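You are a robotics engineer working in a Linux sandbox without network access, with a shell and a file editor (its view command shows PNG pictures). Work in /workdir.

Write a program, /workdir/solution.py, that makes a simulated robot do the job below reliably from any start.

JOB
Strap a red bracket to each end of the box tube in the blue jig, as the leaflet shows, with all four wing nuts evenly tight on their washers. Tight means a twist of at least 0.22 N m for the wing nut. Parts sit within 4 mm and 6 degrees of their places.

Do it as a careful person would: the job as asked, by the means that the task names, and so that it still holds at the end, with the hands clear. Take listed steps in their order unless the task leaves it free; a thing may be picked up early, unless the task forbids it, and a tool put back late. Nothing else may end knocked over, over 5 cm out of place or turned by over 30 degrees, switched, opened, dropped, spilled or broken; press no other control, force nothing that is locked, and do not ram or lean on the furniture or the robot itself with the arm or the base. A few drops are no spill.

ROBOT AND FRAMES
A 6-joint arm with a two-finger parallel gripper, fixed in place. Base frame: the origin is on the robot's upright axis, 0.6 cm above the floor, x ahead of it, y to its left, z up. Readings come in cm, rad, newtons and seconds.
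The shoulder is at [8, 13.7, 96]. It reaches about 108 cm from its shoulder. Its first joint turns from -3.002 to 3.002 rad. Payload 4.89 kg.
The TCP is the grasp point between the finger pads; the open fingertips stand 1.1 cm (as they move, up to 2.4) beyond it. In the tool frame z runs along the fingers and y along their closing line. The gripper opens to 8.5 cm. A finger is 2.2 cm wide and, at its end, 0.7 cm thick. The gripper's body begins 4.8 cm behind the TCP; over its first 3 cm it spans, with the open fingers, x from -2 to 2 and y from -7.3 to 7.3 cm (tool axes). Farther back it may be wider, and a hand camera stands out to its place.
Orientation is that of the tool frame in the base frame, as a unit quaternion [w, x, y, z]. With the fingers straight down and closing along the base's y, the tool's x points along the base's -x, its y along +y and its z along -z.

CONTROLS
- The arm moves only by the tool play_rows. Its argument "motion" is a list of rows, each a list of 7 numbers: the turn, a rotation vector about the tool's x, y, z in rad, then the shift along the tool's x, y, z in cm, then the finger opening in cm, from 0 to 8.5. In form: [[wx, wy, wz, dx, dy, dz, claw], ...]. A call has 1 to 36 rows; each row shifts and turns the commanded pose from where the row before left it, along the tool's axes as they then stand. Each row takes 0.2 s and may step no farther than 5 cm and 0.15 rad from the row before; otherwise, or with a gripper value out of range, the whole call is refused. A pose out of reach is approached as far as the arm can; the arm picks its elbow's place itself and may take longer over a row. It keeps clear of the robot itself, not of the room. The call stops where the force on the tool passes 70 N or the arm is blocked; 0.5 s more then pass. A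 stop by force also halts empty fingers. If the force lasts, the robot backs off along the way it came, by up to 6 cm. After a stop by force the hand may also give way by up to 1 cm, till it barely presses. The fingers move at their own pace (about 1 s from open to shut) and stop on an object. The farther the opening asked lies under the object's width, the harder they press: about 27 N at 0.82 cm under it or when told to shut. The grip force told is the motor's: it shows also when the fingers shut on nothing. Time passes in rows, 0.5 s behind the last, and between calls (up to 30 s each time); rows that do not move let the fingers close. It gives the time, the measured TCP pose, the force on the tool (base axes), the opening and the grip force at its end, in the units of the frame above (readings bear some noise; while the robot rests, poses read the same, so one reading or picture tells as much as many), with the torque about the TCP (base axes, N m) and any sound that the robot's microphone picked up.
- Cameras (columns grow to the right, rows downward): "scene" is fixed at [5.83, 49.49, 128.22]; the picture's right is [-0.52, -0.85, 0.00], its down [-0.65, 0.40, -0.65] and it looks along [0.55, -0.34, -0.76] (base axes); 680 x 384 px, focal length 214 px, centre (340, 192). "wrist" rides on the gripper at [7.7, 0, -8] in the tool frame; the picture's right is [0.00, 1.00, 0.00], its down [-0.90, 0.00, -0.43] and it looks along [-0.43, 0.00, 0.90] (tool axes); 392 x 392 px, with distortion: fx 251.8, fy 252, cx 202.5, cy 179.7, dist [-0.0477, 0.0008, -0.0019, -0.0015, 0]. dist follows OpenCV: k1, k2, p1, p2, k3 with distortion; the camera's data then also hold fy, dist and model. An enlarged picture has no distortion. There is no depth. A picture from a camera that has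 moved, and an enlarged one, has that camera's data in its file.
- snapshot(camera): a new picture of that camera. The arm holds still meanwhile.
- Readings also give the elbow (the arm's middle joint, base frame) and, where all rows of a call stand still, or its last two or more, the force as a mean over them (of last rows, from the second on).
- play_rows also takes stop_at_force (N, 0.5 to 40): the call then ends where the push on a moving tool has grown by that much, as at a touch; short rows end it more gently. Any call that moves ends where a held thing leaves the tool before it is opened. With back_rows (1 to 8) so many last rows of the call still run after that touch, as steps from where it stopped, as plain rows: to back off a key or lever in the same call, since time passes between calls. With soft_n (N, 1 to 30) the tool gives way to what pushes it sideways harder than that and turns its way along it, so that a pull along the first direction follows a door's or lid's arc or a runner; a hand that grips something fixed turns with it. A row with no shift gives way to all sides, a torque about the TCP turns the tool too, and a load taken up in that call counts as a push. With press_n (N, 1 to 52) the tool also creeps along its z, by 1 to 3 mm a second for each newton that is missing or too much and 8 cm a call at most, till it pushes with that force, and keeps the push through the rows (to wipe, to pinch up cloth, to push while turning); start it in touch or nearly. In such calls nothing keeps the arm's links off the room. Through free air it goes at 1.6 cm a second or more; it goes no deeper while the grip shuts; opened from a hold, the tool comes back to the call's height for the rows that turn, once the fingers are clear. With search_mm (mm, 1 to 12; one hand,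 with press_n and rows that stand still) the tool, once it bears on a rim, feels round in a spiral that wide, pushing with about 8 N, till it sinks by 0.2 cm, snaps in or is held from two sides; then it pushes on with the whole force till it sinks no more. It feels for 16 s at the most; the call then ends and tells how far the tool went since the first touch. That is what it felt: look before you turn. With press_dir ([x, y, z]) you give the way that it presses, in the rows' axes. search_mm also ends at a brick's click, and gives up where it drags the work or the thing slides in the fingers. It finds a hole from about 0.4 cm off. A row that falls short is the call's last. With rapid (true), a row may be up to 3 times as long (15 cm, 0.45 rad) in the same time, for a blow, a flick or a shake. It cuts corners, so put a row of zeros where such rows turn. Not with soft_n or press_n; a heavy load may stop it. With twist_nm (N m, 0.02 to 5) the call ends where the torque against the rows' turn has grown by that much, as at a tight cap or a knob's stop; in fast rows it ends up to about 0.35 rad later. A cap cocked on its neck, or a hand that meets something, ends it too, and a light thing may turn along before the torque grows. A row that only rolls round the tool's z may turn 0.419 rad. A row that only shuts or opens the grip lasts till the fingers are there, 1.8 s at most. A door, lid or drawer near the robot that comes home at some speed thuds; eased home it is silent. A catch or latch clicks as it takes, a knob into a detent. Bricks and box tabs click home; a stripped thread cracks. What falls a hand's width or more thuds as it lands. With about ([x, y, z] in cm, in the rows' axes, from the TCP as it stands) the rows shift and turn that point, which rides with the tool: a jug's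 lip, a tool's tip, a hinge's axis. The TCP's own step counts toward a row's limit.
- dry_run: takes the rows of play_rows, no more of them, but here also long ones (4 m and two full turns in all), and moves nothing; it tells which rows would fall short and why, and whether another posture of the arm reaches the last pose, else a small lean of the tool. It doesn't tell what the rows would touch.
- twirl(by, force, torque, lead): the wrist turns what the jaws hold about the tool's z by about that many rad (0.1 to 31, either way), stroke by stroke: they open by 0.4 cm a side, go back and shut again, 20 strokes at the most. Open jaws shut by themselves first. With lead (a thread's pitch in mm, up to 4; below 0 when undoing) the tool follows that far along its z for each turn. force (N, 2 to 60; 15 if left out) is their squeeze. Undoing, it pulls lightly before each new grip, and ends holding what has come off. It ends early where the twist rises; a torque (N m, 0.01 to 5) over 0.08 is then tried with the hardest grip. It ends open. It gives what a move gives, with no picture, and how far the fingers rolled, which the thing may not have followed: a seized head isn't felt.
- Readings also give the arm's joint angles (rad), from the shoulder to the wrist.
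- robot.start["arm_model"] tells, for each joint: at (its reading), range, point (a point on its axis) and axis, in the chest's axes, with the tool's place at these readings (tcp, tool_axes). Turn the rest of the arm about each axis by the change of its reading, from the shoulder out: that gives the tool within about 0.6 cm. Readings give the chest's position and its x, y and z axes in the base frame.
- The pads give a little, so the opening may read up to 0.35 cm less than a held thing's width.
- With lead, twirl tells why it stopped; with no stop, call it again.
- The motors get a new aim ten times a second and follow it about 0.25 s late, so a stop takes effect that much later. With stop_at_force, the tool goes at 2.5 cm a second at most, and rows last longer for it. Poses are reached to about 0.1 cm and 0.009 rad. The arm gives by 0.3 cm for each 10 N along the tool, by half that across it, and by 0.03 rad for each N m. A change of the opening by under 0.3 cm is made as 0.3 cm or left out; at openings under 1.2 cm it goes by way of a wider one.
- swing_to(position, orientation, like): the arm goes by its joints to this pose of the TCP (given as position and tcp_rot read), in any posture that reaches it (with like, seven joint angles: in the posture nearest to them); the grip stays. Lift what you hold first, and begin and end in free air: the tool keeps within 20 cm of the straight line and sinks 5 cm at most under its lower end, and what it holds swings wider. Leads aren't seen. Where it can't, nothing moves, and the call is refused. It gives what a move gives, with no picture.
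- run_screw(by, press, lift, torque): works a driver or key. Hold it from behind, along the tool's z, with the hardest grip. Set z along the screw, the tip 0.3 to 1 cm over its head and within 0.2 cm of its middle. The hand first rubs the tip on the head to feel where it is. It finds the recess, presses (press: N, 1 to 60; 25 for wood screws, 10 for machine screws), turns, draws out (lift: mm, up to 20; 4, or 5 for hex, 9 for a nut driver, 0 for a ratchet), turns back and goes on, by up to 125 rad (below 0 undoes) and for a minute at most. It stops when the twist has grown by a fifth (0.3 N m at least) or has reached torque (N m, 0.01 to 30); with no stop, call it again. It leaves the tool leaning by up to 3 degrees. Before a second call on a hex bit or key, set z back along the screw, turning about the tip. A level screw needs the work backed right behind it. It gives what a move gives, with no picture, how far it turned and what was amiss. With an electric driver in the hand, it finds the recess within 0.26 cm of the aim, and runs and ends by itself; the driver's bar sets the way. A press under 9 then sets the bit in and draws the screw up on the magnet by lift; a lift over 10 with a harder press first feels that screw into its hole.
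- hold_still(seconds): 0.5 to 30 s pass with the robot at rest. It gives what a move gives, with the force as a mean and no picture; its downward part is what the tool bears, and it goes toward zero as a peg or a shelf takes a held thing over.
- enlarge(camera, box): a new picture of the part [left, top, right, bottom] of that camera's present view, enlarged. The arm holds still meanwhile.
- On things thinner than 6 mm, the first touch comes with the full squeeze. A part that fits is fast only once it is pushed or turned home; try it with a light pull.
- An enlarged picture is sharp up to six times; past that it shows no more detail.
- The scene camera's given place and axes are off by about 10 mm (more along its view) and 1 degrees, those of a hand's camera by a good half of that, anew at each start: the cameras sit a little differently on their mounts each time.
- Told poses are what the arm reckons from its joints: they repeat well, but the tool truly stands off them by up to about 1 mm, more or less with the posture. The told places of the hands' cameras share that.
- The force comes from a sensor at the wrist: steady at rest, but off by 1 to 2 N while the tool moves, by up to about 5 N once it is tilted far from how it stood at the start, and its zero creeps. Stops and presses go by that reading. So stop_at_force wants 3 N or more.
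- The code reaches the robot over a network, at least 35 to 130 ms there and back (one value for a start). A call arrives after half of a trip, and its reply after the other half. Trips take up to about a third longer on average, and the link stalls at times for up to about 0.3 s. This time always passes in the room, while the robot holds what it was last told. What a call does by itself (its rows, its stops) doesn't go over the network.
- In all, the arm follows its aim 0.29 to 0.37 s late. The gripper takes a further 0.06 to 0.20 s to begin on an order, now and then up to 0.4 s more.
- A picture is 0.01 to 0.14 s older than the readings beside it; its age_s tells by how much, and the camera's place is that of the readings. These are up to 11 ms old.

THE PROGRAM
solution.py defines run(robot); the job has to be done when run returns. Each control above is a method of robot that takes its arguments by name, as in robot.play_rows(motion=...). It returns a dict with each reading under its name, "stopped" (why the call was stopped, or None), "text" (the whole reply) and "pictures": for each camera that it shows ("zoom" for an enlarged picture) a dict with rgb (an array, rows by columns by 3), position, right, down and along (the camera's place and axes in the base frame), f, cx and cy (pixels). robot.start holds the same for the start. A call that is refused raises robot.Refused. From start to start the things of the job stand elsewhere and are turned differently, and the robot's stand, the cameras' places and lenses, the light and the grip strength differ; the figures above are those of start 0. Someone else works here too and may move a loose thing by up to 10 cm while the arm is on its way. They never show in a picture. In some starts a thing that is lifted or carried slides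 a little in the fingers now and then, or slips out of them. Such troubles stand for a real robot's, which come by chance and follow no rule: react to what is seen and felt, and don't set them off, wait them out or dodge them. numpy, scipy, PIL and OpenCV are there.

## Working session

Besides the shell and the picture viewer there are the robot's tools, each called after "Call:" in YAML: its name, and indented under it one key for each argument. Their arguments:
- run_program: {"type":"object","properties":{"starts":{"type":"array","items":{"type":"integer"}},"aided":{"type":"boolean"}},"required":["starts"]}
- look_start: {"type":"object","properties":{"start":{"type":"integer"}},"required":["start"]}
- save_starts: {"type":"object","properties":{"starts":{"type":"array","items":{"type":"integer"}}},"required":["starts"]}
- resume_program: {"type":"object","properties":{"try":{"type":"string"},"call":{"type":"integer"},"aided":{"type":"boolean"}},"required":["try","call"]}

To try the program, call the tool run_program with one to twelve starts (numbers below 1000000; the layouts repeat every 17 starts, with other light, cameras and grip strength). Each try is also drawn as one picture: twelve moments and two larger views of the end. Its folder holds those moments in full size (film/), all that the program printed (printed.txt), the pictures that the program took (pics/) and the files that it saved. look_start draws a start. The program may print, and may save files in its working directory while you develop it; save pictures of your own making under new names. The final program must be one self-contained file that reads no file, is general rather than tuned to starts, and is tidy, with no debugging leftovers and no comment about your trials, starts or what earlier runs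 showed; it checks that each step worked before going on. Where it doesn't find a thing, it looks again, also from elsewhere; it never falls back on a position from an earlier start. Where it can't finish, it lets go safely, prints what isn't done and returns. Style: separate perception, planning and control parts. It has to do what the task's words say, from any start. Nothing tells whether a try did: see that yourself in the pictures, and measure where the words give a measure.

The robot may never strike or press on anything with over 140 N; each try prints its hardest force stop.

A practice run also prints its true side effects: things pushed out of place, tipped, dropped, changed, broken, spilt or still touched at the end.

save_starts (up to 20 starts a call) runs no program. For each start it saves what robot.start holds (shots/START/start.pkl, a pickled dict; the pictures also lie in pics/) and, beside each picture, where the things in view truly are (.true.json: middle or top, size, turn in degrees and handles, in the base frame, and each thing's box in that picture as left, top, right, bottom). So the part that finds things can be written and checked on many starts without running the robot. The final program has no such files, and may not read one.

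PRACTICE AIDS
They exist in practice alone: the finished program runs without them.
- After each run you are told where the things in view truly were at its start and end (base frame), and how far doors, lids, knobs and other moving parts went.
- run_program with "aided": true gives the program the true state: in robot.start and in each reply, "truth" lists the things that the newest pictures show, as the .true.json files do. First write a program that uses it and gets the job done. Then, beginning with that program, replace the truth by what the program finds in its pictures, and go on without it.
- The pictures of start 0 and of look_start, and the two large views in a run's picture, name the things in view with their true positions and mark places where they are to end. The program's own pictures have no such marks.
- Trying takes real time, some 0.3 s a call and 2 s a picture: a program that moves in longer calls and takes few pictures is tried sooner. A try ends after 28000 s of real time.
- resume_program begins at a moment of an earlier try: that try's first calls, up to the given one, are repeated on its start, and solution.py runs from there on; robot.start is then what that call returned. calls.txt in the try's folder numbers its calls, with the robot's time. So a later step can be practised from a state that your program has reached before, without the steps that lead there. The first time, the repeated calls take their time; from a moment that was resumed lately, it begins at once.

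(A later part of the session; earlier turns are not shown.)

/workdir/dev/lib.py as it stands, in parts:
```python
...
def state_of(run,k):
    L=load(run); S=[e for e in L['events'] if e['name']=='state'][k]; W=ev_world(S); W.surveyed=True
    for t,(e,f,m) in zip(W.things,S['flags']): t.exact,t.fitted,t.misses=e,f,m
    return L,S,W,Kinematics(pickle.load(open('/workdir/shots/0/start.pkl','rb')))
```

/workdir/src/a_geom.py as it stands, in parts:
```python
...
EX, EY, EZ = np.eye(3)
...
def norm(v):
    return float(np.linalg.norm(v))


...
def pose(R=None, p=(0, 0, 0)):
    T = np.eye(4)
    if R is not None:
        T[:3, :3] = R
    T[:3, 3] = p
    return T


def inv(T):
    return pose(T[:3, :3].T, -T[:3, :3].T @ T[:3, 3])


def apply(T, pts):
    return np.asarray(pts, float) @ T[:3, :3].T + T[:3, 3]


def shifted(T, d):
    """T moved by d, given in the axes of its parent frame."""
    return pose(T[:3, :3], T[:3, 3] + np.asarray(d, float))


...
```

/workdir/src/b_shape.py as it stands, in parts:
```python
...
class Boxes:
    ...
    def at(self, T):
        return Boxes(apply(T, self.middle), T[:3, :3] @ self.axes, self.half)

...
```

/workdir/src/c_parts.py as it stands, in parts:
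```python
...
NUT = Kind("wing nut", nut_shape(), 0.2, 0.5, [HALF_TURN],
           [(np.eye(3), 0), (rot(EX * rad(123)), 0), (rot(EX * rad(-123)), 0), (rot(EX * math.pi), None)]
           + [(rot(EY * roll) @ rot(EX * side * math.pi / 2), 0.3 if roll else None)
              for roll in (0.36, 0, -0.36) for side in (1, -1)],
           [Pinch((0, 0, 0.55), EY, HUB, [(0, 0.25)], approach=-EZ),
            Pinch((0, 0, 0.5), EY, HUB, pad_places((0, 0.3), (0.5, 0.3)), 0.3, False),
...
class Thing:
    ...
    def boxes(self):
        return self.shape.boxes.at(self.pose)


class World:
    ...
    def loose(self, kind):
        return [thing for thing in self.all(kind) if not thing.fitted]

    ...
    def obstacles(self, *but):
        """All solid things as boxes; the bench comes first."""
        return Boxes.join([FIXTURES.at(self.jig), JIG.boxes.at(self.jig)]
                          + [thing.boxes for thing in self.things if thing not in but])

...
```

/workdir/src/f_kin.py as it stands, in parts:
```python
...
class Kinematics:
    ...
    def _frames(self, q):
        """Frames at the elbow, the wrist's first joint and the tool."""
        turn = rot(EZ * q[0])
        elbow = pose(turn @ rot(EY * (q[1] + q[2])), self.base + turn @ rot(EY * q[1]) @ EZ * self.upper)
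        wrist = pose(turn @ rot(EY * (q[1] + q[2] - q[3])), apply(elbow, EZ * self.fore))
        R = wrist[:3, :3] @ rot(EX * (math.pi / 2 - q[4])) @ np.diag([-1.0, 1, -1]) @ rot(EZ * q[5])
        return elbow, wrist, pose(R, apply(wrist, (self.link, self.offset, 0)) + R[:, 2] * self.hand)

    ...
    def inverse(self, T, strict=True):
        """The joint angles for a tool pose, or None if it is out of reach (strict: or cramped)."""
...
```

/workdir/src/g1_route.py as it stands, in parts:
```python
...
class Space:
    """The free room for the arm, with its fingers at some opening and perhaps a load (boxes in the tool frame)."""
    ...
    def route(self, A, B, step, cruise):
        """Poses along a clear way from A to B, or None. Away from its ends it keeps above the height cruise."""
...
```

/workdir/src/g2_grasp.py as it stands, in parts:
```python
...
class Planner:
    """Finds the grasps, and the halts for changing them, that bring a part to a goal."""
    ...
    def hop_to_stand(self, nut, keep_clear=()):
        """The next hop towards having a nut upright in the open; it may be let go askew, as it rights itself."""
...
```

View /workdir/runs/033_start53/film.png

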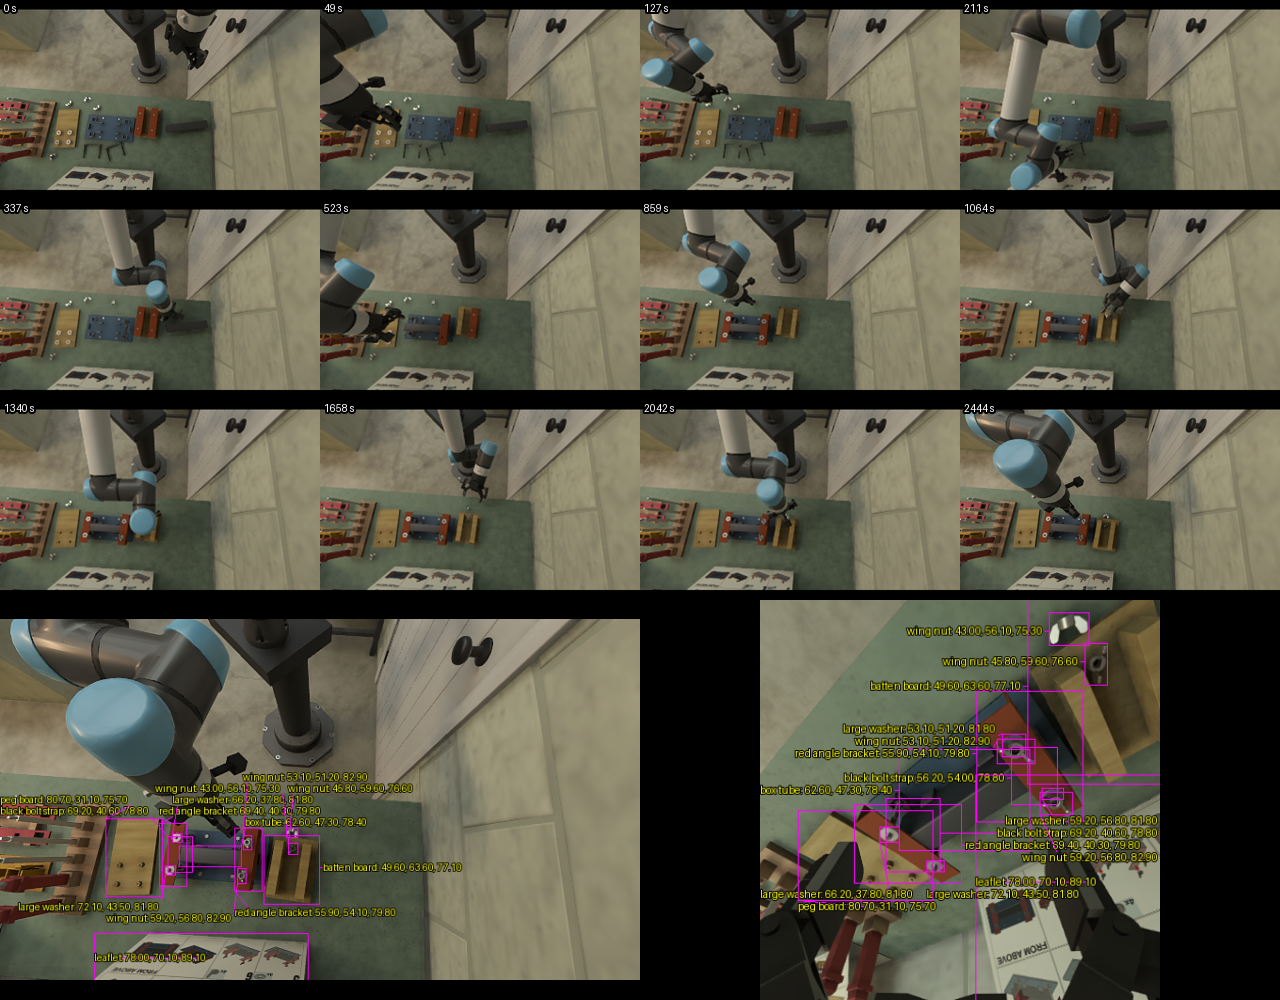

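```bash
cd /workdir && ls runs/033_start53; sed -n 505,520p runs/033_start53/calls.txt | cut -c1-300; cat src/g1_route.py src/f_kin.py
```

```text
calls.txt
film
film.png
log.pkl
log.txt
pics
printed.txt
solution.py
505 972.6 s play_rows
506 973.6 s play_rows
507 975.2 s play_rows
508 977.1 s play_rows
509 978.5 s play_rows
510 986.8 s play_rows
511 990.4 s play_rows
512 992.0 s hold_still
513 993.4 s play_rows
514 1001.8 s play_rows
515 1006.0 s play_rows
516 1007.6 s hold_still
517 1008.7 s play_rows
518 1010.5 s play_rows
519 1012.3 s play_rows
520 1014.1 s play_rows
def eased(steps):
    """Shares of the way, row by row, for a move that is so many full steps long."""
    count = math.ceil(steps + 1.0) if steps > 0.3 else 1
    k = np.arange(count)
    speed = np.minimum(1, (np.minimum(k, k[::-1]) + 1) / 2)
    return np.cumsum(speed) / speed.sum()


class Space:
    """The free room for the arm, with its fingers at some opening and perhaps a load (boxes in the tool frame)."""

    def __init__(self, kinematics, obstacles, opening, load=None):
        self.kin, self.obstacles = kinematics, obstacles
        self.front = Boxes.join([hand_boxes(opening)] + ([] if load is None else [load]))

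    def clearance(self, T, most=2.0):
        """The least gap to the obstacles with the tool at T, or -inf if T is out of reach."""
        q = self.kin.inverse(T)
        if q is None:
            return -math.inf
        return Boxes.join([self.front.at(T), self.kin.boxes(q)]).clearance(self.obstacles, most)

    def leg(self, A, B, step):
        """Poses from A to B: straight for the TCP, while the wrist turns the way its joints allow."""
        qa, qb = self.kin.inverse(A, strict=False), self.kin.inverse(B, strict=False)
        if qa is None or qb is None:
            return None

        def along(s):
            return pose(self.kin.forward(qa + s * (qb - qa))[:3, :3], (1 - s) * A[:3, 3] + s * B[:3, 3])

        marks = [along(s)[:3, :3] for s in np.linspace(0, 1, 7)]
        turn = 6 * max(norm(rotvec(a.T @ b) * (1, 1, 0.5)) for a, b in itertools.pairwise(marks))
        return [along(s) for s in eased(max(gap(A, B)[0] / step, turn / (0.032 * step)))]

    def route(self, A, B, step, cruise):
        """Poses along a clear way from A to B, or None. Away from its ends it keeps above the height cruise."""
        ends = [(T, max(-1.0, self.clearance(T)) - 0.1, self.front.at(T).lowest()) for T in (A, B)]

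        def clear(T):
            needed = min(1.5, *(room + 0.15 * gap(T, end)[0] for end, room, _ in ends))
            level = min(cruise, *(low - 2 + 0.5 * norm((T - end)[:2, 3]) for end, _, low in ends))
            return (self.front.at(T).lowest() > level and self.clearance(T) >= needed) or gap(T, A)[0] < 0.5

        def raised(T, level, inward):
            return shifted(T, EZ * max(0.0, level - T[2, 3]) - inward * unit((T[:3, 3] - self.kin.base) * (1, 1, 0)))

        def hanging(T):
            q = self.kin.inverse(T, strict=False)
            return T if q is None else pose(self.kin.forward([*q[:3], q[1] + q[2], math.pi / 2, q[5]])[:3, :3], T[:3, 3])

        top = max(A[2, 3], B[2, 3])
        arches = [[raised(A, top + up, a), raised(B, top + up, b)] for up in (0, 4, 9, 16, 26)
                  for a, b in ((0, 0), (3, 3), (0, 12), (12, 0), (12, 12), (25, 25))]
        for way in [[], *arches, *([a, hanging(a), hanging(b), b] for a, b in arches)]:
            poses = []
            for a, b in itertools.pairwise([A, *way, B]):
                leg = self.leg(a, b, step) if max(gap(a, b)) > 1e-3 else []
                if leg is None or not all(map(clear, leg[::-1])):
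                    break
                poses += leg
            else:
                if all(clear(blend(a, b, 0.5)) for a, b in itertools.pairwise([A, *poses])):
                    return poses or [B]
        return None

    def viewpoints(self, mount, target, distances, elevations, azimuths, start):
        """Clear tool poses that aim the camera at the target, those nearest to start first."""
        q0, found = self.kin.inverse(start, strict=False), []
        for rank, (distance, elevation) in enumerate(itertools.product(distances, elevations)):
            for turn in azimuths:
                way = heading(turn) * math.cos(elevation) - EZ * math.sin(elevation)
                T = pose(frame_zx(way, np.cross(EZ, heading(turn))), target - distance * way) @ inv(mount)
                if self.clearance(T) > 1.5:
                    found.append((0.5 * rank + np.abs(self.kin.inverse(T) - q0) @ (1, 1, 1, 1, 1, 0.5), T))
        return [T for _, T in sorted(found, key=lambda entry: entry[0])]


# ======================================================================
# Planning: the arm's kinematics and the room it takes up
# ======================================================================

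def fingertip(opening):
    """How far the fingertips stand beyond the TCP; they swing on an arc."""
    return math.sqrt(5.7 ** 2 - (opening / 2 - 0.55) ** 2) - 3.27


def finger_boxes(opening, sweep=None):
    """The two fingers in the tool frame; with sweep, all the room they take on the way to that opening."""
    other = opening if sweep is None else sweep
    y0, y1, z = min(opening, other) / 2, max(opening, other) / 2, max(fingertip(opening), fingertip(other))
    return Boxes.around(mirrored(block((-1.1, 1.1), (y0, y1 + 0.75), (z - 3.8, z)), "y")
                        + mirrored(block((-0.9, 0.9), (y1 + 0.7, y1 + 1.25), (z - 3.8, z - 0.6)), "y"))


def knuckle_boxes(opening):
    y, z = opening / 2, fingertip(opening)
    return Boxes.around(mirrored(block((-1.5, 1.5), (y, y + 3.2), (z - 6.0, z - 3.8)), "y")
                        + mirrored(block((-2, 2), (0.6 * y, max(6.3, y + 3.1)), (-10.5, z - 5.6)), "y")
                        + [block((-2, 2), (-3, 3), (-10.5, -4.8))])


HAND_BODY = Boxes.join([
    Boxes.around([block((-3.8, 3.8), (-3.8, 3.8), (-19, -8.6)), block((-5.7, -3), (-1.5, 1.5), (-12.3, -7.7)),
                  block((3, 8), (-0.8, 0.8), (-12.5, -9))]),
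    Boxes.around([block((-1.7, 1.7), (-2.2, 2.2), (-3.0, 0.5))]).at(pose(rot(EY * -0.443), (7.7, 0, -7.9)))])


def hand_boxes(opening, sweep=None):
    return Boxes.join([finger_boxes(opening, sweep), knuckle_boxes(opening).grown(0.15), HAND_BODY.grown(0.4)])


class Kinematics:
    """Closed-form kinematics of the six-joint arm in its elbow-up, wrist-out posture."""

    JOINTS = [0, 1, 3, 4, 5, 6]
    # Balls (middle, radius) that enclose the hand with room to spare.
    BALLS = np.array([(0, 0, -20, 6.3), (0, 0, -13, 7), (0, 4, -6, 6), (0, -4, -6, 6), (0, 0, 0, 8), (8, 0, -9, 6)])

    def __init__(self, start):
        model = start["arm_model"]
        point = np.array(model["point"])[self.JOINTS]
        sideways = heading(model["at"][0] + math.pi / 2)
        self.base = point[0] + start["chest position"]
        self.limits = np.array(model["range"])[self.JOINTS] + (0.06, -0.06)
        self.limits[2, 0], self.limits[4] = 0.25, (0.3, 2.8)
        self.upper = norm(np.cross(point[2] - point[1], sideways))
        self.fore = norm(np.cross(point[3] - point[2], sideways))
        self.offset = (point[4] - point[0]) @ sideways
        along = np.array(model["tool_axes"])[:, 2]
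        self.link = norm(np.cross(model["tcp"] - point[4], along))
        self.hand = (model["tcp"] - point[4]) @ along
        self.bodies = [Boxes.around(pieces).grown(0.8) for pieces in (
            [block((-4, 4), (-4.5, 5), (0, self.fore + 4))],
            [block((-4, 4), (-5, self.offset + 4), (-4, 4)),
             block((-5.8, self.link), (self.offset - 4, self.offset + 4), (-4, 4))],
            [block((-3.9, 3.9), (-3.9, 3.9), (-self.hand - 5.8, -19))])]

    def _frames(self, q):
        """Frames at the elbow, the wrist's first joint and the tool."""
        turn = rot(EZ * q[0])
        elbow = pose(turn @ rot(EY * (q[1] + q[2])), self.base + turn @ rot(EY * q[1]) @ EZ * self.upper)
        wrist = pose(turn @ rot(EY * (q[1] + q[2] - q[3])), apply(elbow, EZ * self.fore))
        R = wrist[:3, :3] @ rot(EX * (math.pi / 2 - q[4])) @ np.diag([-1.0, 1, -1]) @ rot(EZ * q[5])
        return elbow, wrist, pose(R, apply(wrist, (self.link, self.offset, 0)) + R[:, 2] * self.hand)

    def forward(self, q):
        return self._frames(q)[2]

    def inverse(self, T, strict=True):
        """The joint angles for a tool pose, or None if it is out of reach (strict: or cramped)."""
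        z = T[:3, 2]
        centre = T[:3, 3] - self.hand * z - self.base
        radius = math.hypot(centre[0], centre[1])
        if radius < 2 * self.offset:
            return None
        swing = azimuth(centre) - math.asin(self.offset / radius)
        out, sideways = heading(swing), heading(swing + math.pi / 2)
        pitch = math.atan2(-z @ out, -z[2])
        link = out * math.cos(pitch) - EZ * math.sin(pitch)
        r, h = (centre - self.link * link) @ out, centre[2] - self.link * link[2]
        cosine = (r * r + h * h - self.upper ** 2 - self.fore ** 2) / (2 * self.upper * self.fore)
        if abs(cosine) > 1:
            return None
        elbow = math.acos(cosine)
        shoulder = math.atan2(r, h) - math.atan2(self.fore * math.sin(elbow), self.upper + self.fore * cosine)
        roll = math.atan2(link @ T[:3, 1], -link @ T[:3, 0])
        q = np.array([swing, shoulder, elbow, shoulder + elbow - pitch, angle_between(z, sideways), roll])
        if not strict:
            return q
        within = ((q > self.limits[:, 0]) & (q < self.limits[:, 1])).all()
        off_pedestal = min(r, centre @ out) > 30 or min(h, centre[2]) > 10
        return q if within and off_pedestal and self._off_forearm(T, out, shoulder, r * out + h * EZ) else None

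    def _off_forearm(self, T, out, shoulder, wrist):
        """Whether the hand is well clear of the forearm; if it is not, the arm changes its posture unbidden."""
        elbow = self.upper * (math.sin(shoulder) * out + math.cos(shoulder) * EZ)
        along, balls = (wrist - elbow) / self.fore, apply(T, self.BALLS[:, :3]) - self.base - elbow
        apart = balls - np.minimum(balls @ along, self.fore)[:, None] * along
        return bool(((apart ** 2).sum(1) > (self.BALLS[:, 3] + 5.3) ** 2).all())

    def boxes(self, q):
        """The forearm and the wrist."""
        return Boxes.join([body.at(T) for body, T in zip(self.bodies, self._frames(q))])
```

```bash
cd /workdir && cat src/e3_search.py; sed -n 22,26p runs/033_start53/log.txt | cut -c1-200; cat dev/lib.py | head -80
```

```text
def best_views(pictures, points, screens, count, least):
    """The pictures that show these points best, from different sides; each shows at least that share of them."""
    merits, centre = [], points.mean(0)
    for picture in pictures:
        inside = points[picture.holds(picture.project(points))]
        shown = np.sum(Boxes.join([picture.hand, screens]).entry(picture.eye, inside) > 0.99) / len(points)
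        steep = unit(picture.eye - centre)[2]
        merits.append((shown >= least) * (shown * steep) ** 2 * min(picture.pixels_per_cm(centre), 16) ** 0.5)
    merits, chosen = np.array(merits), []
    while len(chosen) < count and merits.max(initial=0) > 0:
        best = merits.argmax()
        chosen.append(pictures[best])
        merits *= [0.5 if angle_between(p.eye - centre, chosen[-1].eye - centre) < 0.25 else 1 for p in pictures]
        merits[best] = 0
    return chosen


def guess(kind, pictures, rotations, centre, radius, world, but=(), most=4):
    """Rough (score, pose) pairs for such a thing lying, or kept on its board, in a square round a point."""
    over = np.append(centre[:2], world.bench + (8 if kind.shape.radius < 3 else 2))
    floors = {round(world.floor(point, *but), 1) for point in square(over, radius, 7)}
    levels = [(floor, rotations) for floor in (floors if kind.pinches else [world.bench])]
    if kind.perch:
        levels.append((world.bench + kind.perch, kind.lying([np.eye(3)])))
    found = [entry for floor, turns in levels
             for entry in sweep(pictures, kind, turns, np.append(centre[:2], floor), radius, world, but, most)]
    return sorted(found, key=lambda entry: -entry[0])


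def best_fit(kind, poses, pictures, world, but=()):
    """The best (pose, score) that fitting gives from some rough poses."""
    screens = world.obstacles(*but)[1:]
    fits = [fit(kind.shape, T, pictures, (2 * kind.cell, *NEAR), FREE, screens) for T in poses]
    return max((found for found in fits if world.has_room(kind, found[0], *but)), key=lambda found: found[1], default=(None, 0.0))


def at_rest(thing, T, score, pictures, world):
    """The (pose, score) in which a thing lies exactly on what is under it, if that suits as well as the given one."""
    kind, shape = thing.kind, thing.shape
    middle = apply(T, shape.middle)
    for floor in (world.floor(middle + 0.1 * EZ, thing), world.bench + (kind.perch or 0)):
        level = shape.resting(kind.level(T[:3, :3]), middle, floor)
        if np.abs(apply(level, shape.corners) - apply(T, shape.corners)).max() < 0.28:
            found = fit(shape, level, pictures, NEAR[2:], FLAT, world.obstacles(thing)[1:])
            DEV("at rest", score, found[1], "dz", apply(level, shape.middle)[2] - middle[2], "turn", gap(level, T)[1])  # DEV
            if found[1] > 0.8 * score:
                return found[0], max(score, found[1])
    return T, score


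def recognise(thing, pictures, world):
    """The best (pose, score) for a thing in some close pictures of the place where it is thought to be."""
    kind = thing.kind
    turns = np.arange(6 if kind is NUT else 1) * math.pi / 6
    best = best_fit(kind, [thing.pose @ pose(rot(EZ * turn)) for turn in turns], pictures, world, [thing])
    for rotations in (kind.lying, kind.tumbled) if kind.pinches else [lambda: [thing.pose[:3, :3]]]:
        if best[1] < kind.sure + 0.12 * (kind is NUT) and not thing.fitted:
            guesses = guess(kind, pictures, rotations(), thing.middle, 1 + 0.25 * kind.shape.radius, world, [thing], 10)
            best = max(best, best_fit(kind, [T for _, T in guesses[:12]], pictures, world, [thing]), key=lambda found: found[1])
            DEV("recognise", kind.name, rotations.__name__, best[1])  # DEV
    return best if best[0] is None else at_rest(thing, *best, pictures, world)


def fit_in_hand(thing, picture, pinch):
    """The (pose, score) of a held thing, which may have slid or swung about the pinch; the less, the likelier."""
    def merit(found):
        shift, turn = gap(pinch, found[0] @ inv(thing.pose) @ pinch)
        return found[1] - 0.14 * shift - 0.3 * turn

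    swings = [pinch[:3, 1] * turn for turn in (0.08, 0.2, 0.4)] + [thing.pose[:3, 2] * turn for turn in (0.06, 0.12)]
    starts = ([thing.pose] + [turned(thing.pose, s * swing, pinch[:3, 3]) for swing in swings for s in (1, -1)]
              + [shifted(thing.pose, far * pinch[:3, [2, 0, 1]] @ heading(k * math.pi / 3)) for far in (0.4, 0.8) for k in range(6)])
    slack = (0.04, 0.1, 0.04, 0.15, 0.03, 0.1)
    return max((fit(thing.shape, T, [picture], NEAR, slack, about=pinch) for T in starts), key=merit)


def scan(kind, pictures, world, tile=9.0):
    """Where on the bench the pictures show such a thing that is not yet known, as (merit, score, pose)."""
    screens, guesses, found = world.obstacles()[1:], [], []
    for centre in square(world.jig[:3, 3], 8 * tile, 9):
        points = square(centre + 0.5 * EZ, tile)
        points = points[world.on_bench(points, 1.0)]
        views = best_views(pictures, points, screens, 3, 0.15) if len(points) else []
        guesses += guess(kind, views, kind.lying(), centre, tile, world) if views else []
    for rough, T in sorted(guesses, key=lambda entry: -entry[0]):
        if len(found) < 14 and world.on_bench(apply(T, kind.shape.middle), 1.0) and world.has_room(kind, T):
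            views = best_views(pictures, apply(T, kind.shape.points[::9]), screens, 4, 0.35)
            T, score = best_fit(kind, [T], views, world)
            found.append((score + 0.7 * rough, score, T))
    return [entry for entry in found if entry[1] > 0]


def find_clutter(pictures, world, cell=0.25):
    """Spots on the bench with edges that no known thing explains, as (strength, place)."""
    X, Y = np.meshgrid(*(np.arange(low, high, cell) for low, high in BENCH.T))
    spots = apply(world.jig, np.stack([X, Y, np.full_like(X, 0.5)], -1))
    total, views = np.zeros((2, *X.shape))
    solid = world.obstacles()[1:]
    raised = solid[(solid.half[:, 2] > 0.65) | (solid.half[:, :2].min(1) < 4)]
    for picture in pictures:
        scale = picture.pixels_per_cm(picture.on_level(picture.size / 2, world.bench))
        bare = 1 - picture.covered(Boxes.join([picture.hand, raised]).grown(0.15)).astype(np.float32)
        picture.trace(bare, world.drawn(), 0, int(3 + 0.35 * scale))
        power = picture.slopes(0.06 * scale)[..., ::2].sum(2) ** 2
        uv = picture.project(spots)
        weight = picture.holds(uv) * unit(picture.eye - spots)[..., 2] ** 4 * min(scale, 14)
        total += weight * world.on_bench(picture.on_level(uv, world.bench), 0.7) * sample(bare * power / (power + 0.07 ** 4), uv)
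        views += weight * (0.4 + 0.6 * sample(bare, uv))
    strength = cv2.GaussianBlur(total, (0, 0), 0.8 / cell) / (cv2.GaussianBlur(views, (0, 0), 0.8 / cell) + 1)
    peaks = (strength == cv2.dilate(strength, np.ones((13, 13)))) & (strength > 0.1)
    return list(zip(strength[peaks], spots[peaks]))


def find_leaflet(pictures, world):
    """The pose of the leaflet, which stands at the bench's back."""
    shape = LEAFLET.shape
    guesses = [world.jig @ pose(None, (x, BENCH[1, 1] - 13, -PLATE)) for x in range(-20, 21, 5)]
    views = best_views(pictures, apply(guesses[4], shape.points[::9]), Boxes.around([]), 4, 0.1)
    fits = [fit(shape, T, views, (3, 3, 2, 1.5, 1, 0.6, 0.3, 0.2), FLAT) for T in guesses]
    return max(fits, key=lambda found: found[1])[0]


def candidates(kind, pictures, world, thorough):
    """Yields the poses in which the pictures seem to show such a thing that is not yet known, the likeliest first."""
    found = []
    if kind is NUT:
        found = [(2 * strength + 0.2, kind.shape.resting(np.eye(3), place, world.floor(place)))
                 for strength, place in find_clutter(pictures, world) if strength > 0.17]
    if kind is not NUT or thorough:
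        found += [(merit, T) for merit, score, T in scan(kind, pictures, world) if score > 0.55 * kind.sure]
    places = []
    for merit, T in sorted(found, key=lambda entry: -entry[0]):
        place = apply(T, kind.shape.middle)
        if all(norm(place - other) > 1.5 for other in places) and (kind is NUT or world.has_room(kind, T)):
            DEV("candidate", kind.name, merit, apply(inv(world.jig), place).round(1))  # DEV
            places.append(place)
            yield max(T @ kind.twins, key=lambda twin: twin[:3, 0] @ world.jig[:3, 0] + twin[2, 2])


[21|51] recognise batten board <lambda> 0.373
[21|51] examine batten board 0.37 at [-19.31  -2.91   0.6 ] tilt 6.9 moved [-0.46  0.03  0.51] [-4.  -3.  -0.1] 
[24|57] at rest 0.893 0.879 dz 0.006 turn 0.005
[24|57] examine peg board 0.89 at [24.27  1.65 -0.2 ] tilt 0.0 moved [ 0.01 -0.   -0.09] [ 0.2 -0.1  0. ] 
[27|63] recognise wing nut lying 0.663
import pickle,sys,glob,time
for _f in sorted(glob.glob('/workdir/src/*.py')): exec(compile(open(_f).read(),_f,'exec'))
np.set_printoptions(precision=3,suppress=True,linewidth=170)
def draw(pic,items,sc=2,screens=None,label=None):
    im=cv2.resize(pic.rgb[:,:,::-1],None,fx=sc,fy=sc,interpolation=cv2.INTER_CUBIC if sc>=1 else cv2.INTER_AREA)
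    for k,(sh,T) in enumerate(items):
        i,w,uv,n=pic.edges(sh,T,screens)
        for p,m in zip((uv+.5)*sc-.5,n):
            t=np.array([m[1],-m[0]])*1.0
            cv2.line(im,tuple(((p-t)*16).round().astype(int)),tuple(((p+t)*16).round().astype(int)),[(0,255,255),(255,0,255),(0,255,0),(255,255,0)][k%4],1,cv2.LINE_AA,4)
    if label: cv2.putText(im,label,(4,14),0,0.45,(0,0,0),3); cv2.putText(im,label,(4,14),0,0.45,(255,255,255),1)
    return im
def sheet(ims,n,out='/workdir/v/a.png'):
    H=max(i.shape[0] for i in ims);W=max(i.shape[1] for i in ims)
    ims=[np.pad(i,((0,H-i.shape[0]),(0,W-i.shape[1]),(0,0))) for i in ims]
    while len(ims)%n: ims.append(ims[0]*0)
    cv2.imwrite(out,np.vstack([np.hstack(ims[i:i+n]) for i in range(0,len(ims),n)]))
def measure(build,P,obs,reach=(0.3,0.2,0.15,0.1,0.07,0.05,0.05),fixed=(),prior=0.15):
    """obs: list of [picture,T]; each picture has its own free pose. Fits the parameters in P."""
    from scipy.spatial import cKDTree
    keys=[k for k in P if k not in fixed]; P=dict(P)
    for r in reach:
        sh=build(**P); D=[]
        feat=lambda s:np.hstack([s.points,(s.side1+s.side2)*2,np.abs(s.tangents)])
        for k in keys:
            s2=build(**{**P,k:P[k]+1e-3}); d,j=cKDTree(feat(s2)).query(feat(sh))
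            dd=s2.points[j]-sh.points; dd-=sh.tangents*(dd*sh.tangents).sum(1)[:,None]; dd/=1e-3; dd[np.linalg.norm(dd,axis=1)>5]=0; D.append(dd)
        D=np.array(D); n=len(keys); N=n+6*len(obs); Js=[];ms=[];ws=[]
        for k,(pic,T) in enumerate(obs):
            i,w,uv,nr=pic.edges(sh,T); mid=apply(T,sh.middle); px=max(2,r*pic.pixels_per_cm(mid))
            m,ds=find_edges(pic,uv,nr,px); pts=apply(T,sh.points[i]); g=edge_gradient(pic,pts,nr)
            J=np.zeros((len(i),N)); J[:,:n]=np.einsum('kpi,pi->pk',D[:,i],g@T[:3,:3]); J[:,n+6*k:n+6*k+3]=np.cross(pts-mid,g); J[:,n+6*k+3:n+6*k+6]=g
            Js.append(J/px);ms.append(m/px);ws.append(w*ds)
        J,m,w0=map(np.concatenate,(Js,ms,ws)); x=np.zeros(N)
        for wd in (1,.6,.4,.3):
            w=w0/(1+((m-J@x)/wd)**2)**2; x=np.linalg.solve(J.T@(J*w[:,None])+np.diag([prior**-2*.3]*n+[1]*(N-n)),J.T@(w*m))
        for k,v in zip(keys,x): P[k]+=v
        for k,o in enumerate(obs): o[1]=shifted(turned(o[1],x[n+6*k:n+6*k+3],apply(o[1],sh.middle)),x[n+6*k+3:n+6*k+6])
    print({k:round(float(v),3) for k,v in P.items()}); return P
def logpic(e,D=np.eye(4)):
    t,r,p=e; pic=Picture(p,D); w,x,y,z=r['tcp_rot']; pic.tool=pose(Rotation.from_quat([x,y,z,w]).as_matrix(),r['position']); pic.r=r
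    pic.hand=Boxes.join([finger_boxes(r['opening']),knuckle_boxes(r['opening'])]).grown(.2).at(pic.tool); return pic
D3=pose(rot([-0.006,-0.007,0.002]),[0.105,-0.352,0.916])
def mkpic(e,D=None):
    rgb=cv2.imdecode(e['png'],1); t=e['told']
    p=Picture(dict(rgb=rgb,along=t[:3,2],right=t[:3,0],position=t[:3,3],f=e['f'],cx=e['centre'][0]+.5,cy=e['centre'][1]+.5))
    p.camera=e['camera'] if D is None else t@D; p.tool=e['tool']; o=e['opening']; p.opening=o
    p.hand=Boxes.join([finger_boxes(o).grown(0.08), knuckle_boxes(o).grown(0.1)]).at(p.tool); return p
def survey_log(s):
    f=[g for k in ('009','010','011') for g in glob.glob(f'/workdir/runs/{k}_start{s}/log.pkl')][0]; L=pickle.load(open(f,'rb'))
    c=[e for e in L['events'] if e['name']=='cal'][0]; L['J'],L['D'],L['mount']=c['J'],c['D'],c['mount']
    L['things']=list({(t['name'],tuple(t['centre'])):t for v in L['truth'].values() for t in v}.values())
    L['P']=[mkpic(e,c['D']) for e in L['pics']]; return L
def DEV(*a): print(*a)
exec(open('/workdir/dev/truthw.py').read())
KINDS={k.name:k for k in list(globals().values()) if isinstance(k,Kind)}
def load(run):
    return pickle.load(open(sorted(glob.glob(f'/workdir/runs/*{run}/log.pkl'))[-1],'rb'))
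def ev_world(e):
    W=World(e['jig']); W.things=[Thing(KINDS[n],T) for n,T in e['world']]; return W
DEV_NAMES={'strap':'black bolt strap','tube':'box tube','bracket':'red angle bracket','washer':'large washer'}
def state_of(run,k):
    L=load(run); S=[e for e in L['events'] if e['name']=='state'][k]; W=ev_world(S); W.surveyed=True
    for t,(e,f,m) in zip(W.things,S['flags']): t.exact,t.fitted,t.misses=e,f,m
    return L,S,W,Kinematics(pickle.load(open('/workdir/shots/0/start.pkl','rb')))
```

```bash
cd /workdir && cat > dev/t_a.py <<'E'
exec(open('/workdir/dev/lib.py').read())
L,S,W,kin=state_of('033_start53',15)
P=Planner(kin,W)
print(kin.base,kin.limits.T)
for k,tgt in ((15,(16,-15.7)),(19,(25.7,-11.7))):
    L,S,W,kin=state_of('033_start53',k);P=Planner(kin,W)
    nut=min(W.loose(NUT),key=lambda t:norm(apply(inv(W.jig),t.middle)[:2]-tgt))
    hop=P.hop_to_stand(nut)
    print(apply(inv(W.jig),hop.target[:3,3]))
    A=shifted(nut.pose@hop.grasp,4*EZ);B=shifted(hop.target@hop.grasp,2.5*EZ)
    sp=Space(kin,W.obstacles(nut),3.64,nut.shape.boxes.at(inv(hop.grasp)))
    r=sp.route(A,B,3.0,W.bench+7)
    for T in r[::4]+r[-1:]:
        q=kin.inverse(T); e,w,t=kin._frames(q)
        print(T[:3,3].round(1),q.round(2),'wrist',w[:3,3].round(0),'z',T[:3,2].round(2))
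E
python dev/t_a.py
```

```text
[ 6.01  0.   96.01] [[-2.907 -1.598  0.25  -1.092  0.3   -2.994]
 [ 2.907  1.895  2.802  4.705  2.8    2.994]]
plan wing nut 44 checked; [(0, 66, 3.7, 3.5)]
[-20.882  -8.721  -0.432]
[62.1 25.5 81.6] [0.21 0.53 1.79 2.32 1.57 1.98] wrist [ 55.  10. 106.] z [-0.  0. -1.]
[59.  26.1 84.6] [0.23 0.44 1.85 2.29 1.57 1.71] wrist [ 52.  11. 109.] z [ 0.  0. -1.]
[56.1 30.2 84.6] [0.31 0.43 1.87 2.29 1.57 1.04] wrist [ 51.  14. 109.] z [-0. -0. -1.]
[53.2 34.3 84.6] [0.4  0.42 1.87 2.29 1.57 0.37] wrist [ 49.  18. 109.] z [ 0.  0. -1.]
[50.3 38.4 84.6] [ 0.48  0.43  1.86  2.29  1.57 -0.3 ] wrist [ 48.  22. 109.] z [ 0.  0. -1.]
[47.4 42.5 84.6] [ 0.57  0.44  1.84  2.28  1.57 -0.97] wrist [ 46.  26. 109.] z [ 0.  0. -1.]
[44.5 46.6 84.6] [ 0.66  0.46  1.81  2.27  1.57 -1.64] wrist [ 45.  30. 109.] z [ 0.  0. -1.]
[41.6 50.7 84.6] [ 0.74  0.49  1.76  2.25  1.57 -2.31] wrist [ 43.  34. 109.] z [ 0.  0. -1.]
[39.7 53.2 84.6] [ 0.8   0.5   1.75  2.29  1.6  -2.72] wrist [ 41.  37. 108.] z [ 0.05  0.   -1.  ]
[39.7 53.2 84.6] [ 0.91  0.5   1.92  2.74  1.87 -2.62] wrist [ 34.  36. 104.] z [ 0.41  0.05 -0.91]
[39.7 53.2 84.6] [ 1.    0.62  2.02  3.23  2.14 -2.53] wrist [30. 37. 96.] z [ 0.7  0.1 -0.7]
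[39.7 53.2 84.6] [ 1.07  0.83  1.99  3.69  2.39 -2.45] wrist [27. 39. 88.] z [ 0.89  0.11 -0.44]
[41.3 55.8 79.7] [ 1.08  0.99  1.85  3.76  2.42 -2.45] wrist [28. 41. 82.] z [ 0.91  0.11 -0.41]
[41.3 55.8 79.7] [ 1.08  0.99  1.85  3.76  2.42 -2.45] wrist [28. 41. 82.] z [ 0.91  0.11 -0.41]
plan wing nut 3 checked; [(40, 36, 3.8, 1.4)]
[-20.374  -8.717  -0.591]
[71.5 18.7 81.8] [-0.16  0.68  1.66  2.18  0.89 -1.82] wrist [ 60.  -9. 102.] z [-0.02  0.64 -0.77]
[67.1 20.8 84.8] [-0.12  0.55  1.78  2.2   0.92 -1.51] wrist [ 56.  -6. 105.] z [-0.03  0.62 -0.79]
[60.9 28.  84.8] [ 0.02  0.47  1.94  2.41  0.98 -0.61] wrist [ 52.   1. 105.] z [-0.01  0.56 -0.83]
[54.8 35.2 84.8] [0.18 0.42 2.06 2.62 1.04 0.32] wrist [ 47.   8. 104.] z [ 0.03  0.52 -0.85]
[48.7 42.4 84.8] [0.37 0.41 2.13 2.85 1.1  1.26] wrist [ 42.  14. 102.] z [ 0.09  0.52 -0.85]
[42.5 49.5 84.8] [0.56 0.45 2.16 3.07 1.17 2.22] wrist [ 39.  20. 100.] z [ 0.14  0.54 -0.83]
[41.  53.5 82. ] [0.64 0.57 2.12 3.2  1.21 2.59] wrist [38. 24. 97.] z [ 0.16  0.56 -0.81]
[41.9 54.8 79.3] [0.65 0.65 2.07 3.24 1.21 2.6 ] wrist [39. 25. 94.] z [ 0.16  0.56 -0.81]
```

```bash
cd /workdir && for r in 022_start5 022_start7 028_start0 028_start1 028_start7 028_start8 029_start7 031_start7; do echo == $r; python dev/brief.py $r | grep -A1 -E ',3\.[78],|,2\.0,|rough' | cut -c1-210; done
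```

```text
== 022_start5
0@36 137s: rough hop wing nut 3.106 [ 0.  0. -1.] l.71 g3.07 h.73 h.73
1@39 170s: strap.49/92 [(30,46,3.8,2.4)] l.69 g3.75 h.72 h.78
2@45 213s: strap.49/92 washer.82 rough hop wing nut 3.581 [ 0.  0. -1.] l.73 g3.56 h.73 SETBACK the wing nut slipped out of the fingers
3@53 254s: Lstrap
--
18@171 1168s: strap.63/0 bracket.80 [(0,0,3.8,0.3)] l.87 g3.75 h.75 h.74 h.75 H-0.02
19@181 1213s: strap.64/0 bracket.75 Rbracket
20@187 1230s: strap.65/0 bracket.79 [(0,0,3.8,0.4)] l.91 g3.75 h.85 h.84 SETBACK the bracket has swung too far in the fingers
21@196 1285s: strap.59/0 bracket.77 LRwasher
--
33@262 1686s: nut.65/90 [(0,1,2.0,1.5),(0,66,3.7,3.3)] l.71 g2.01 h.71 h.80
34@268 1735s: nut.69/90 [(1,1,2.0,1.5),(0,66,3.7,3.3)] l.75 g1.95 h.80 h.80
35@274 1778s: nut.69/90 [(1,1,2.0,1.5),(0,66,3.7,3.3)] l.75 g2.01 h.79 h.67!0.67 h.67!0.40 h.63!0.45
36@282 1831s: nut.69/90 [(0,1,2.0,1.5),(0,66,3.7,3.3)] l.73 g2.01 h.65 h.79
37@288 1878s: nut.69/90 [(1,1,2.0,1.5),(0,66,3.7,3.3)] l.75 g2.01 h.78 h.78
38@294 1924s: nut.68/90 [(1,1,2.0,1.5),(0,66,3.7,3.3)] l.74 g1.95 h.79 h.80
39@300 1970s: nut.69/90 [(1,1,2.0,1.5),(0,66,3.7,3.3)] l.75 g1.95 h.80 h.68!0.59 h.67!0.43 h.67!0.37
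40@308 2020s: nut.69/90 [(0,1,2.0,1.5),(0,66,3.7,3.3)] l.69 g2.01 h.66 h.77
41@314 2067s: nut.69/90 [(1,1,2.0,1.5),(0,66,3.7,3.3)] l.75 g1.95 h.79 h.64!0.66 h.63!0.65
42@321 2118s: nut.69/90 [(0,1,2.0,1.5),(0,66,3.7,3.3)] l.70 g1.95 h.68!0.39 h.67!0.37
43@327 2163s: nut.68/90 [(1,0,3.7,1.4),(0,66,3.7,3.3)] l.70 g3.63 h.69 h.67
44@333 2206s: nut.66/90 [(1,1,2.0,1.5),(0,66,3.7,3.3)] l.72 g2.01 h.66 h.63 Traceback (most recent call last): real 2045.129 cpu 466.887
== 022_start7
10@81 473s: strap.63/0 bracket.84 [(0,0,3.8,0.2)] l.82 g3.76 h.78 h.76 h.76 H-0.09
11@91 520s: strap.61/0 bracket.72 Rbracket
12@97 538s: strap.67/0 bracket.79 [(0,0,3.8,0.4)] l.88 g3.76 h.82 h.81 h.79 H-0.02
13@107 591s: strap.47/1 bracket.72 LRwasher
--
18@135 736s: washer.82 [(2,0,2.4,2.5)] rough hop washer 2.400 [ 0.  0. -1.] g2.36 h.79 h.79
19@140 776s: washer.73 rough hop washer 2.395 [ 0.  0. -1.] l.73 g1.67 SETBACK the fingers did not get the washer
20@144 806s: washer.73 rough hop washer 2.395 [ 0.  0. -1.] g1.67 SETBACK the fingers did not get the washer
21@147 837s: washer.73 rough hop washer 2.395 [ 0.  0. -1.] g1.67 SETBACK the fingers did not get the washer
22@150 866s: washer.75 rough hop washer 2.396 [ 0.  0. -1.] g1.63 SETBACK the fingers did not get the washer
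23@153 896s: washer.75 rough hop washer 2.396 [ 0.  0. -1.] l.74 g1.63 SETBACK the fingers did not get the washer
24@157 927s: washer.74 rough hop washer 2.395 [ 0.  0. -1.] l.74 g1.63 SETBACK the fingers did not get the washer
25@161 959s: washer.74 rough hop washer 2.395 [ 0.  0. -1.] stopped in row 2: the held thing left the tool; the commanded pose is now the g1.63 SETBACK the fingers did not get the washer Traceback (most recent 
== 028_start0
0@32 135s: [(0,66,3.7,3.5)] l.60 g3.63
1@33 171s: strap.52/92 [(10,10,3.8,1.5)] l.70 g3.74
2@36 205s: strap.52/92 rough hop wing nut 1.880 [ 0.064  0.337 -0.939] l.67 g1.33
3@39 244s: strap.44!0.30/92 [(0,0,3.8,1.0)] l.64 g3.74
4@42 279s: Lstrap
--
13@77 528s: strap.56/0 bracket.78 [(0,0,3.8,0.3)] l.80 g3.78 h.74 h.68 H0.03
14@86 578s: strap.53/0 bracket.68 Rbracket
15@92 594s: strap.59/0 bracket.82 [(0,0,3.8,0.6)] l.82 g3.78 h.75 h.72 H0.01
16@101 647s: strap.52/0 bracket.59 LRwasher
--
25@155 905s: nut.65/90 [(0,66,3.7,3.3)] l.64 g3.63
26@159 946s: nut.63/0 [(0,0,1.69,0.6)] l.62 g1.68 h.74 h.74 H-0.14 sunk0.160 pull False 0.370 [-1.1 -3.2 -8.2] SETBACK the wing nut slipped out of the fingers
== 028_start1
0@35 137s: [(30,46,3.8,1.6)] l.72 g3.76
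1@36 170s: strap.46/92 [(10,10,3.8,0.6)] l.61 g3.76
2@40 208s: Lstrap
--
12@77 482s: strap.60/0 bracket.83 [(0,0,3.8,0.3)] l.85 g3.80 h.82 h.85 H0.03
13@86 531s: strap.62/0 bracket.74 Rbracket
14@92 546s: strap.60/0 bracket.83 [(0,0,3.8,0.2)] l.81 g3.80 h.76 h.78 H0.16
15@101 596s: strap.61/0 bracket.77 LRwasher
== 028_start7
9@86 515s: strap.64/0 bracket.85 [(0,0,3.8,0.2)] l.86 g3.80 h.80 h.77 H-0.06
10@95 564s: strap.63/0 bracket.72 Rbracket
11@101 582s: strap.67/0 bracket.79 [(0,0,3.8,0.4)] l.89 g3.76 h.82 h.83 H-0.04
12@110 637s: strap.54/0 bracket.71 LRwasher
--
21@164 900s: [(30,47,3.7,3.3)] l.69 g1.67
22@165 940s: nut.68/0 nut.66/0 [(0,0,1.69,0.5)] l.70 g1.67 h.79 h.83 H-0.16 sunk0.110 pull False 0.380 [  0.4  -3.8 -12. ] SETBACK the wing nut slipped out of the fingers
23@174 1008s: strap.12!6.46/3 nut.67!12.45/118 nut.57!14.29/96 rough hop wing nut 3.119 [ 0.  0. -1.] l.24 SETBACK the wing nut has been moved
24@184 1084s: strap.13!6.14/3 nut.30!11.42/82 nut.34!1.39/127 nut.64/86 [(25,0,3.7,1.6),(0,66,3.7,3.5)] l.78 SETBACK the fingers met something on their way round the wing nut
25@200 1198s: strap.10!5.75/0 nut.64/86 [(25,0,3.7,2.3),(0,66,3.7,3.5)] SETBACK the fingers met something on their way round the wing nut
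26@206 1239s: strap.14!5.97/4 nut.69/86 [(7,19,2.0,2.6),(0,66,3.7,3.5)] SETBACK the fingers met something on their way round the wing nut
27@212 1283s: strap.10!5.85/0 nut.63/86 [(7,19,2.0,2.9),(0,66,3.7,3.5)] rough hop wing nut 1.915 [ 0.  0. -1.] SETBACK the fingers met something on their way round the wing nut
28@218 1330s: strap.09!5.67/3 nut.63/86 [(7,19,2.0,2.8),(0,66,3.7,3.5)] rough hop wing nut 1.915 [ 0.  0. -1.] SETBACK the fingers met something on their way round the wing nut
29@224 1374s: strap.11!5.91/2 nut.63/86 [(7,19,2.0,2.8),(0,66,3.7,3.5)] rough hop wing nut 2.829 [ 0.  0. -1.] SETBACK the fingers met something on their way round the wing nut
30@230 1418s: strap.09!6.07/2 nut.62/86 [(7,19,2.0,2.8),(0,66,3.7,3.5)] rough hop wing nut 2.829 [ 0.  0. -1.] SETBACK the fingers met something on their way round the wing nut
31@236 1460s: strap.10!5.82/0 nut.63/86 [(7,19,2.0,2.8),(0,66,3.7,3.5)] rough hop wing nut 1.940 [ 0.  0. -1.] SETBACK the fingers met something on their way round the wing nut
32@242 1506s: strap.08!5.75/0 nut.63/86 [(25,0,3.7,3.1),(0,66,3.7,3.5)] rough hop wing nut 2.201 [ 0.  0. -1.] SETBACK the fingers met something on their way round the wing nut Traceback (most recent call last)
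== 028_start8
0@35 147s: rough hop wing nut 1.706 [ 0.  0. -1.] l.67 g1.28
1@36 182s: [(53,44,3.8,2.9)] l.65 g3.76
2@37 220s: Lstrap
--
11@71 476s: strap.61/0 bracket.74 [(10,10,3.8,0.3)] l.91 g3.76 h.84 h.83 H-0.01
12@80 526s: strap.62/0 bracket.73 Rbracket
13@86 544s: strap.64/0 bracket.77 [(10,10,3.8,0.9)] l.88 g3.81 h.84 h.81 H0.03
14@95 596s: strap.57/0 bracket.77 LRwasher
--
23@150 857s: nut.59/123 [(53,44,3.8,2.7)] l.56 g3.76
24@154 906s: nut.64/0 [(0,0,1.69,0.6)] l.68 g1.68 h.72 h.78 H-0.14 sunk0.100 pull False 0.140 [-1.4 -2.6 -8.7] h.81 H0.97 h.80 H0.87 h.82 H0.90 h.80 H-0.17 sunk0.130 pull False 0.290 [ 0.1 -2.6 -8.5] h.80 H0.96
--
28@216 1441s: strap.09!6.98/2 nut.63/0 [(0,0,1.69,6.6)] [(0,0,3.8,0.2)] rough hop wing nut 3.803 [ 0.  0. -1.] g3.76
29@222 1488s: strap.10!6.90/1 nut.65/0 [(0,0,1.69,0.6)] l.68 g1.68 h.77 h.78 H-0.66 h.78 H-0.63 h.80 H-0.53 h.80 H-0.60 h.79 H-0.60 h.79 H-0.67 h.77 H-0.54 h.80 H-0.56 h.79 H-0.55 SETBACK the left rear wing nut
--
31@255 1746s: strap.09!7.01/4 nut.04!7.69/15 nut.63/0 [(0,0,3.8,0.2)] l.72 g3.76
32@268 1827s: strap.09!6.92/4 nut.64/0 [(0,0,1.69,0.6)] l.67 g1.68 h.77 h.78 H-0.55 h.79 H-0.56 h.79 H-0.60 h.78 H-0.58 h.78 H-0.59 h.78 H-0.59 h.79 H-0.60 h.78 H-0.59 h.79 H-0.59 SETBACK the left rear wing nut
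== 029_start7
0@-1 900s: [(30,47,3.7,3.3)] l.68 g1.60
1@0 940s: nut.68/0 [(0,0,1.69,0.5)] l.73 g1.67 h.81 h.79 H-0.10 sunk0.120 pull -3.300 0.010 LFnut
2@6 1064s: [(30,47,3.7,3.3)] l.65 g1.56
3@7 1101s: nut.67/0 nut.66/0 [(0,0,1.69,0.5)] l.73 g1.67 h.82 h.82 H-0.12 sunk0.100 pull -3.100 0.000 RRnut
4@16 1234s: [(0,64,3.8,2.6)] l.38 SETBACK the wing nut has been moved
5@17 1246s: nut.68/90 [(0,66,3.7,4.8)] l.65 g0.32
6@21 1298s: nut.70/0 nut.69/0 [(0,0,1.69,0.6)] l.61 g1.67 h.73 h.75 H-0.10 sunk0.110 pull -3.100 0.000 RFnut
7@30 1426s: rough hop wing nut 3.089 [ 0.  0. -1.] l.67 g3.08
8@31 1454s: nut.64/90 [(50,27,3.7,2.7)] l.61 g1.60
9@35 1501s: nut.65/0 nut.71/0 [(0,0,1.69,0.6)] l.64 g1.67 h.78 h.81 H-0.10 sunk0.110 pull -1.000 0.000 h.83 H-0.10 sunk0.102 pull -3.700 0.010
== 031_start7
0@-1 900s: [(30,47,3.7,3.3)] l.69 g1.56
1@0 942s: nut.67/0 [(0,0,1.69,0.5)] l.71 g1.67 h.81 stopped in row 10: the held thing left the tool; the commanded pose is now th SETBACK a move was cut short (stopped in row 10: the held thing left t
2@5 974s: strap.55/0 nut.24!15.67/101 nut.67/123 [(3,3,3.8,0.5),(53,44,3.8,3.0)] l.73 g3.76 stopped in row 7: the held thing left the tool; the commanded pose is now the SETBACK a move was cut short (stopped in
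3@18 1089s: nut.14!6.14/143 nut.65/123 [(3,3,3.8,0.5),(53,44,3.8,3.0)] l.61 g3.76
4@28 1181s: nut.66/123 [(63,46,3.8,3.2)] l.58 g3.76
5@32 1222s: nut.67/0 [(0,0,1.69,0.5)] l.67 g1.67 h.78 h.82 H-0.14 sunk0.120
6@38 1346s: [(30,47,3.7,3.3)] l.63 g1.56 stopped in row 1: the held thing left the tool; the commanded pose is now the SETBACK a move was cut short (stopped in row 1: the held thing left th
7@39 1371s: nut.16!9.05/125 nut.69/90 [(30,47,3.7,3.3)] l.74 stopped in row 1: the held thing left the tool; the commanded pose is now the g1.56
8@49 1464s: nut.69/0 nut.69/0 [(0,0,1.69,0.5)] l.63 g1.67 h.75 h.81 H-0.12 sunk0.100 real 1176.767 cpu 146.415
```

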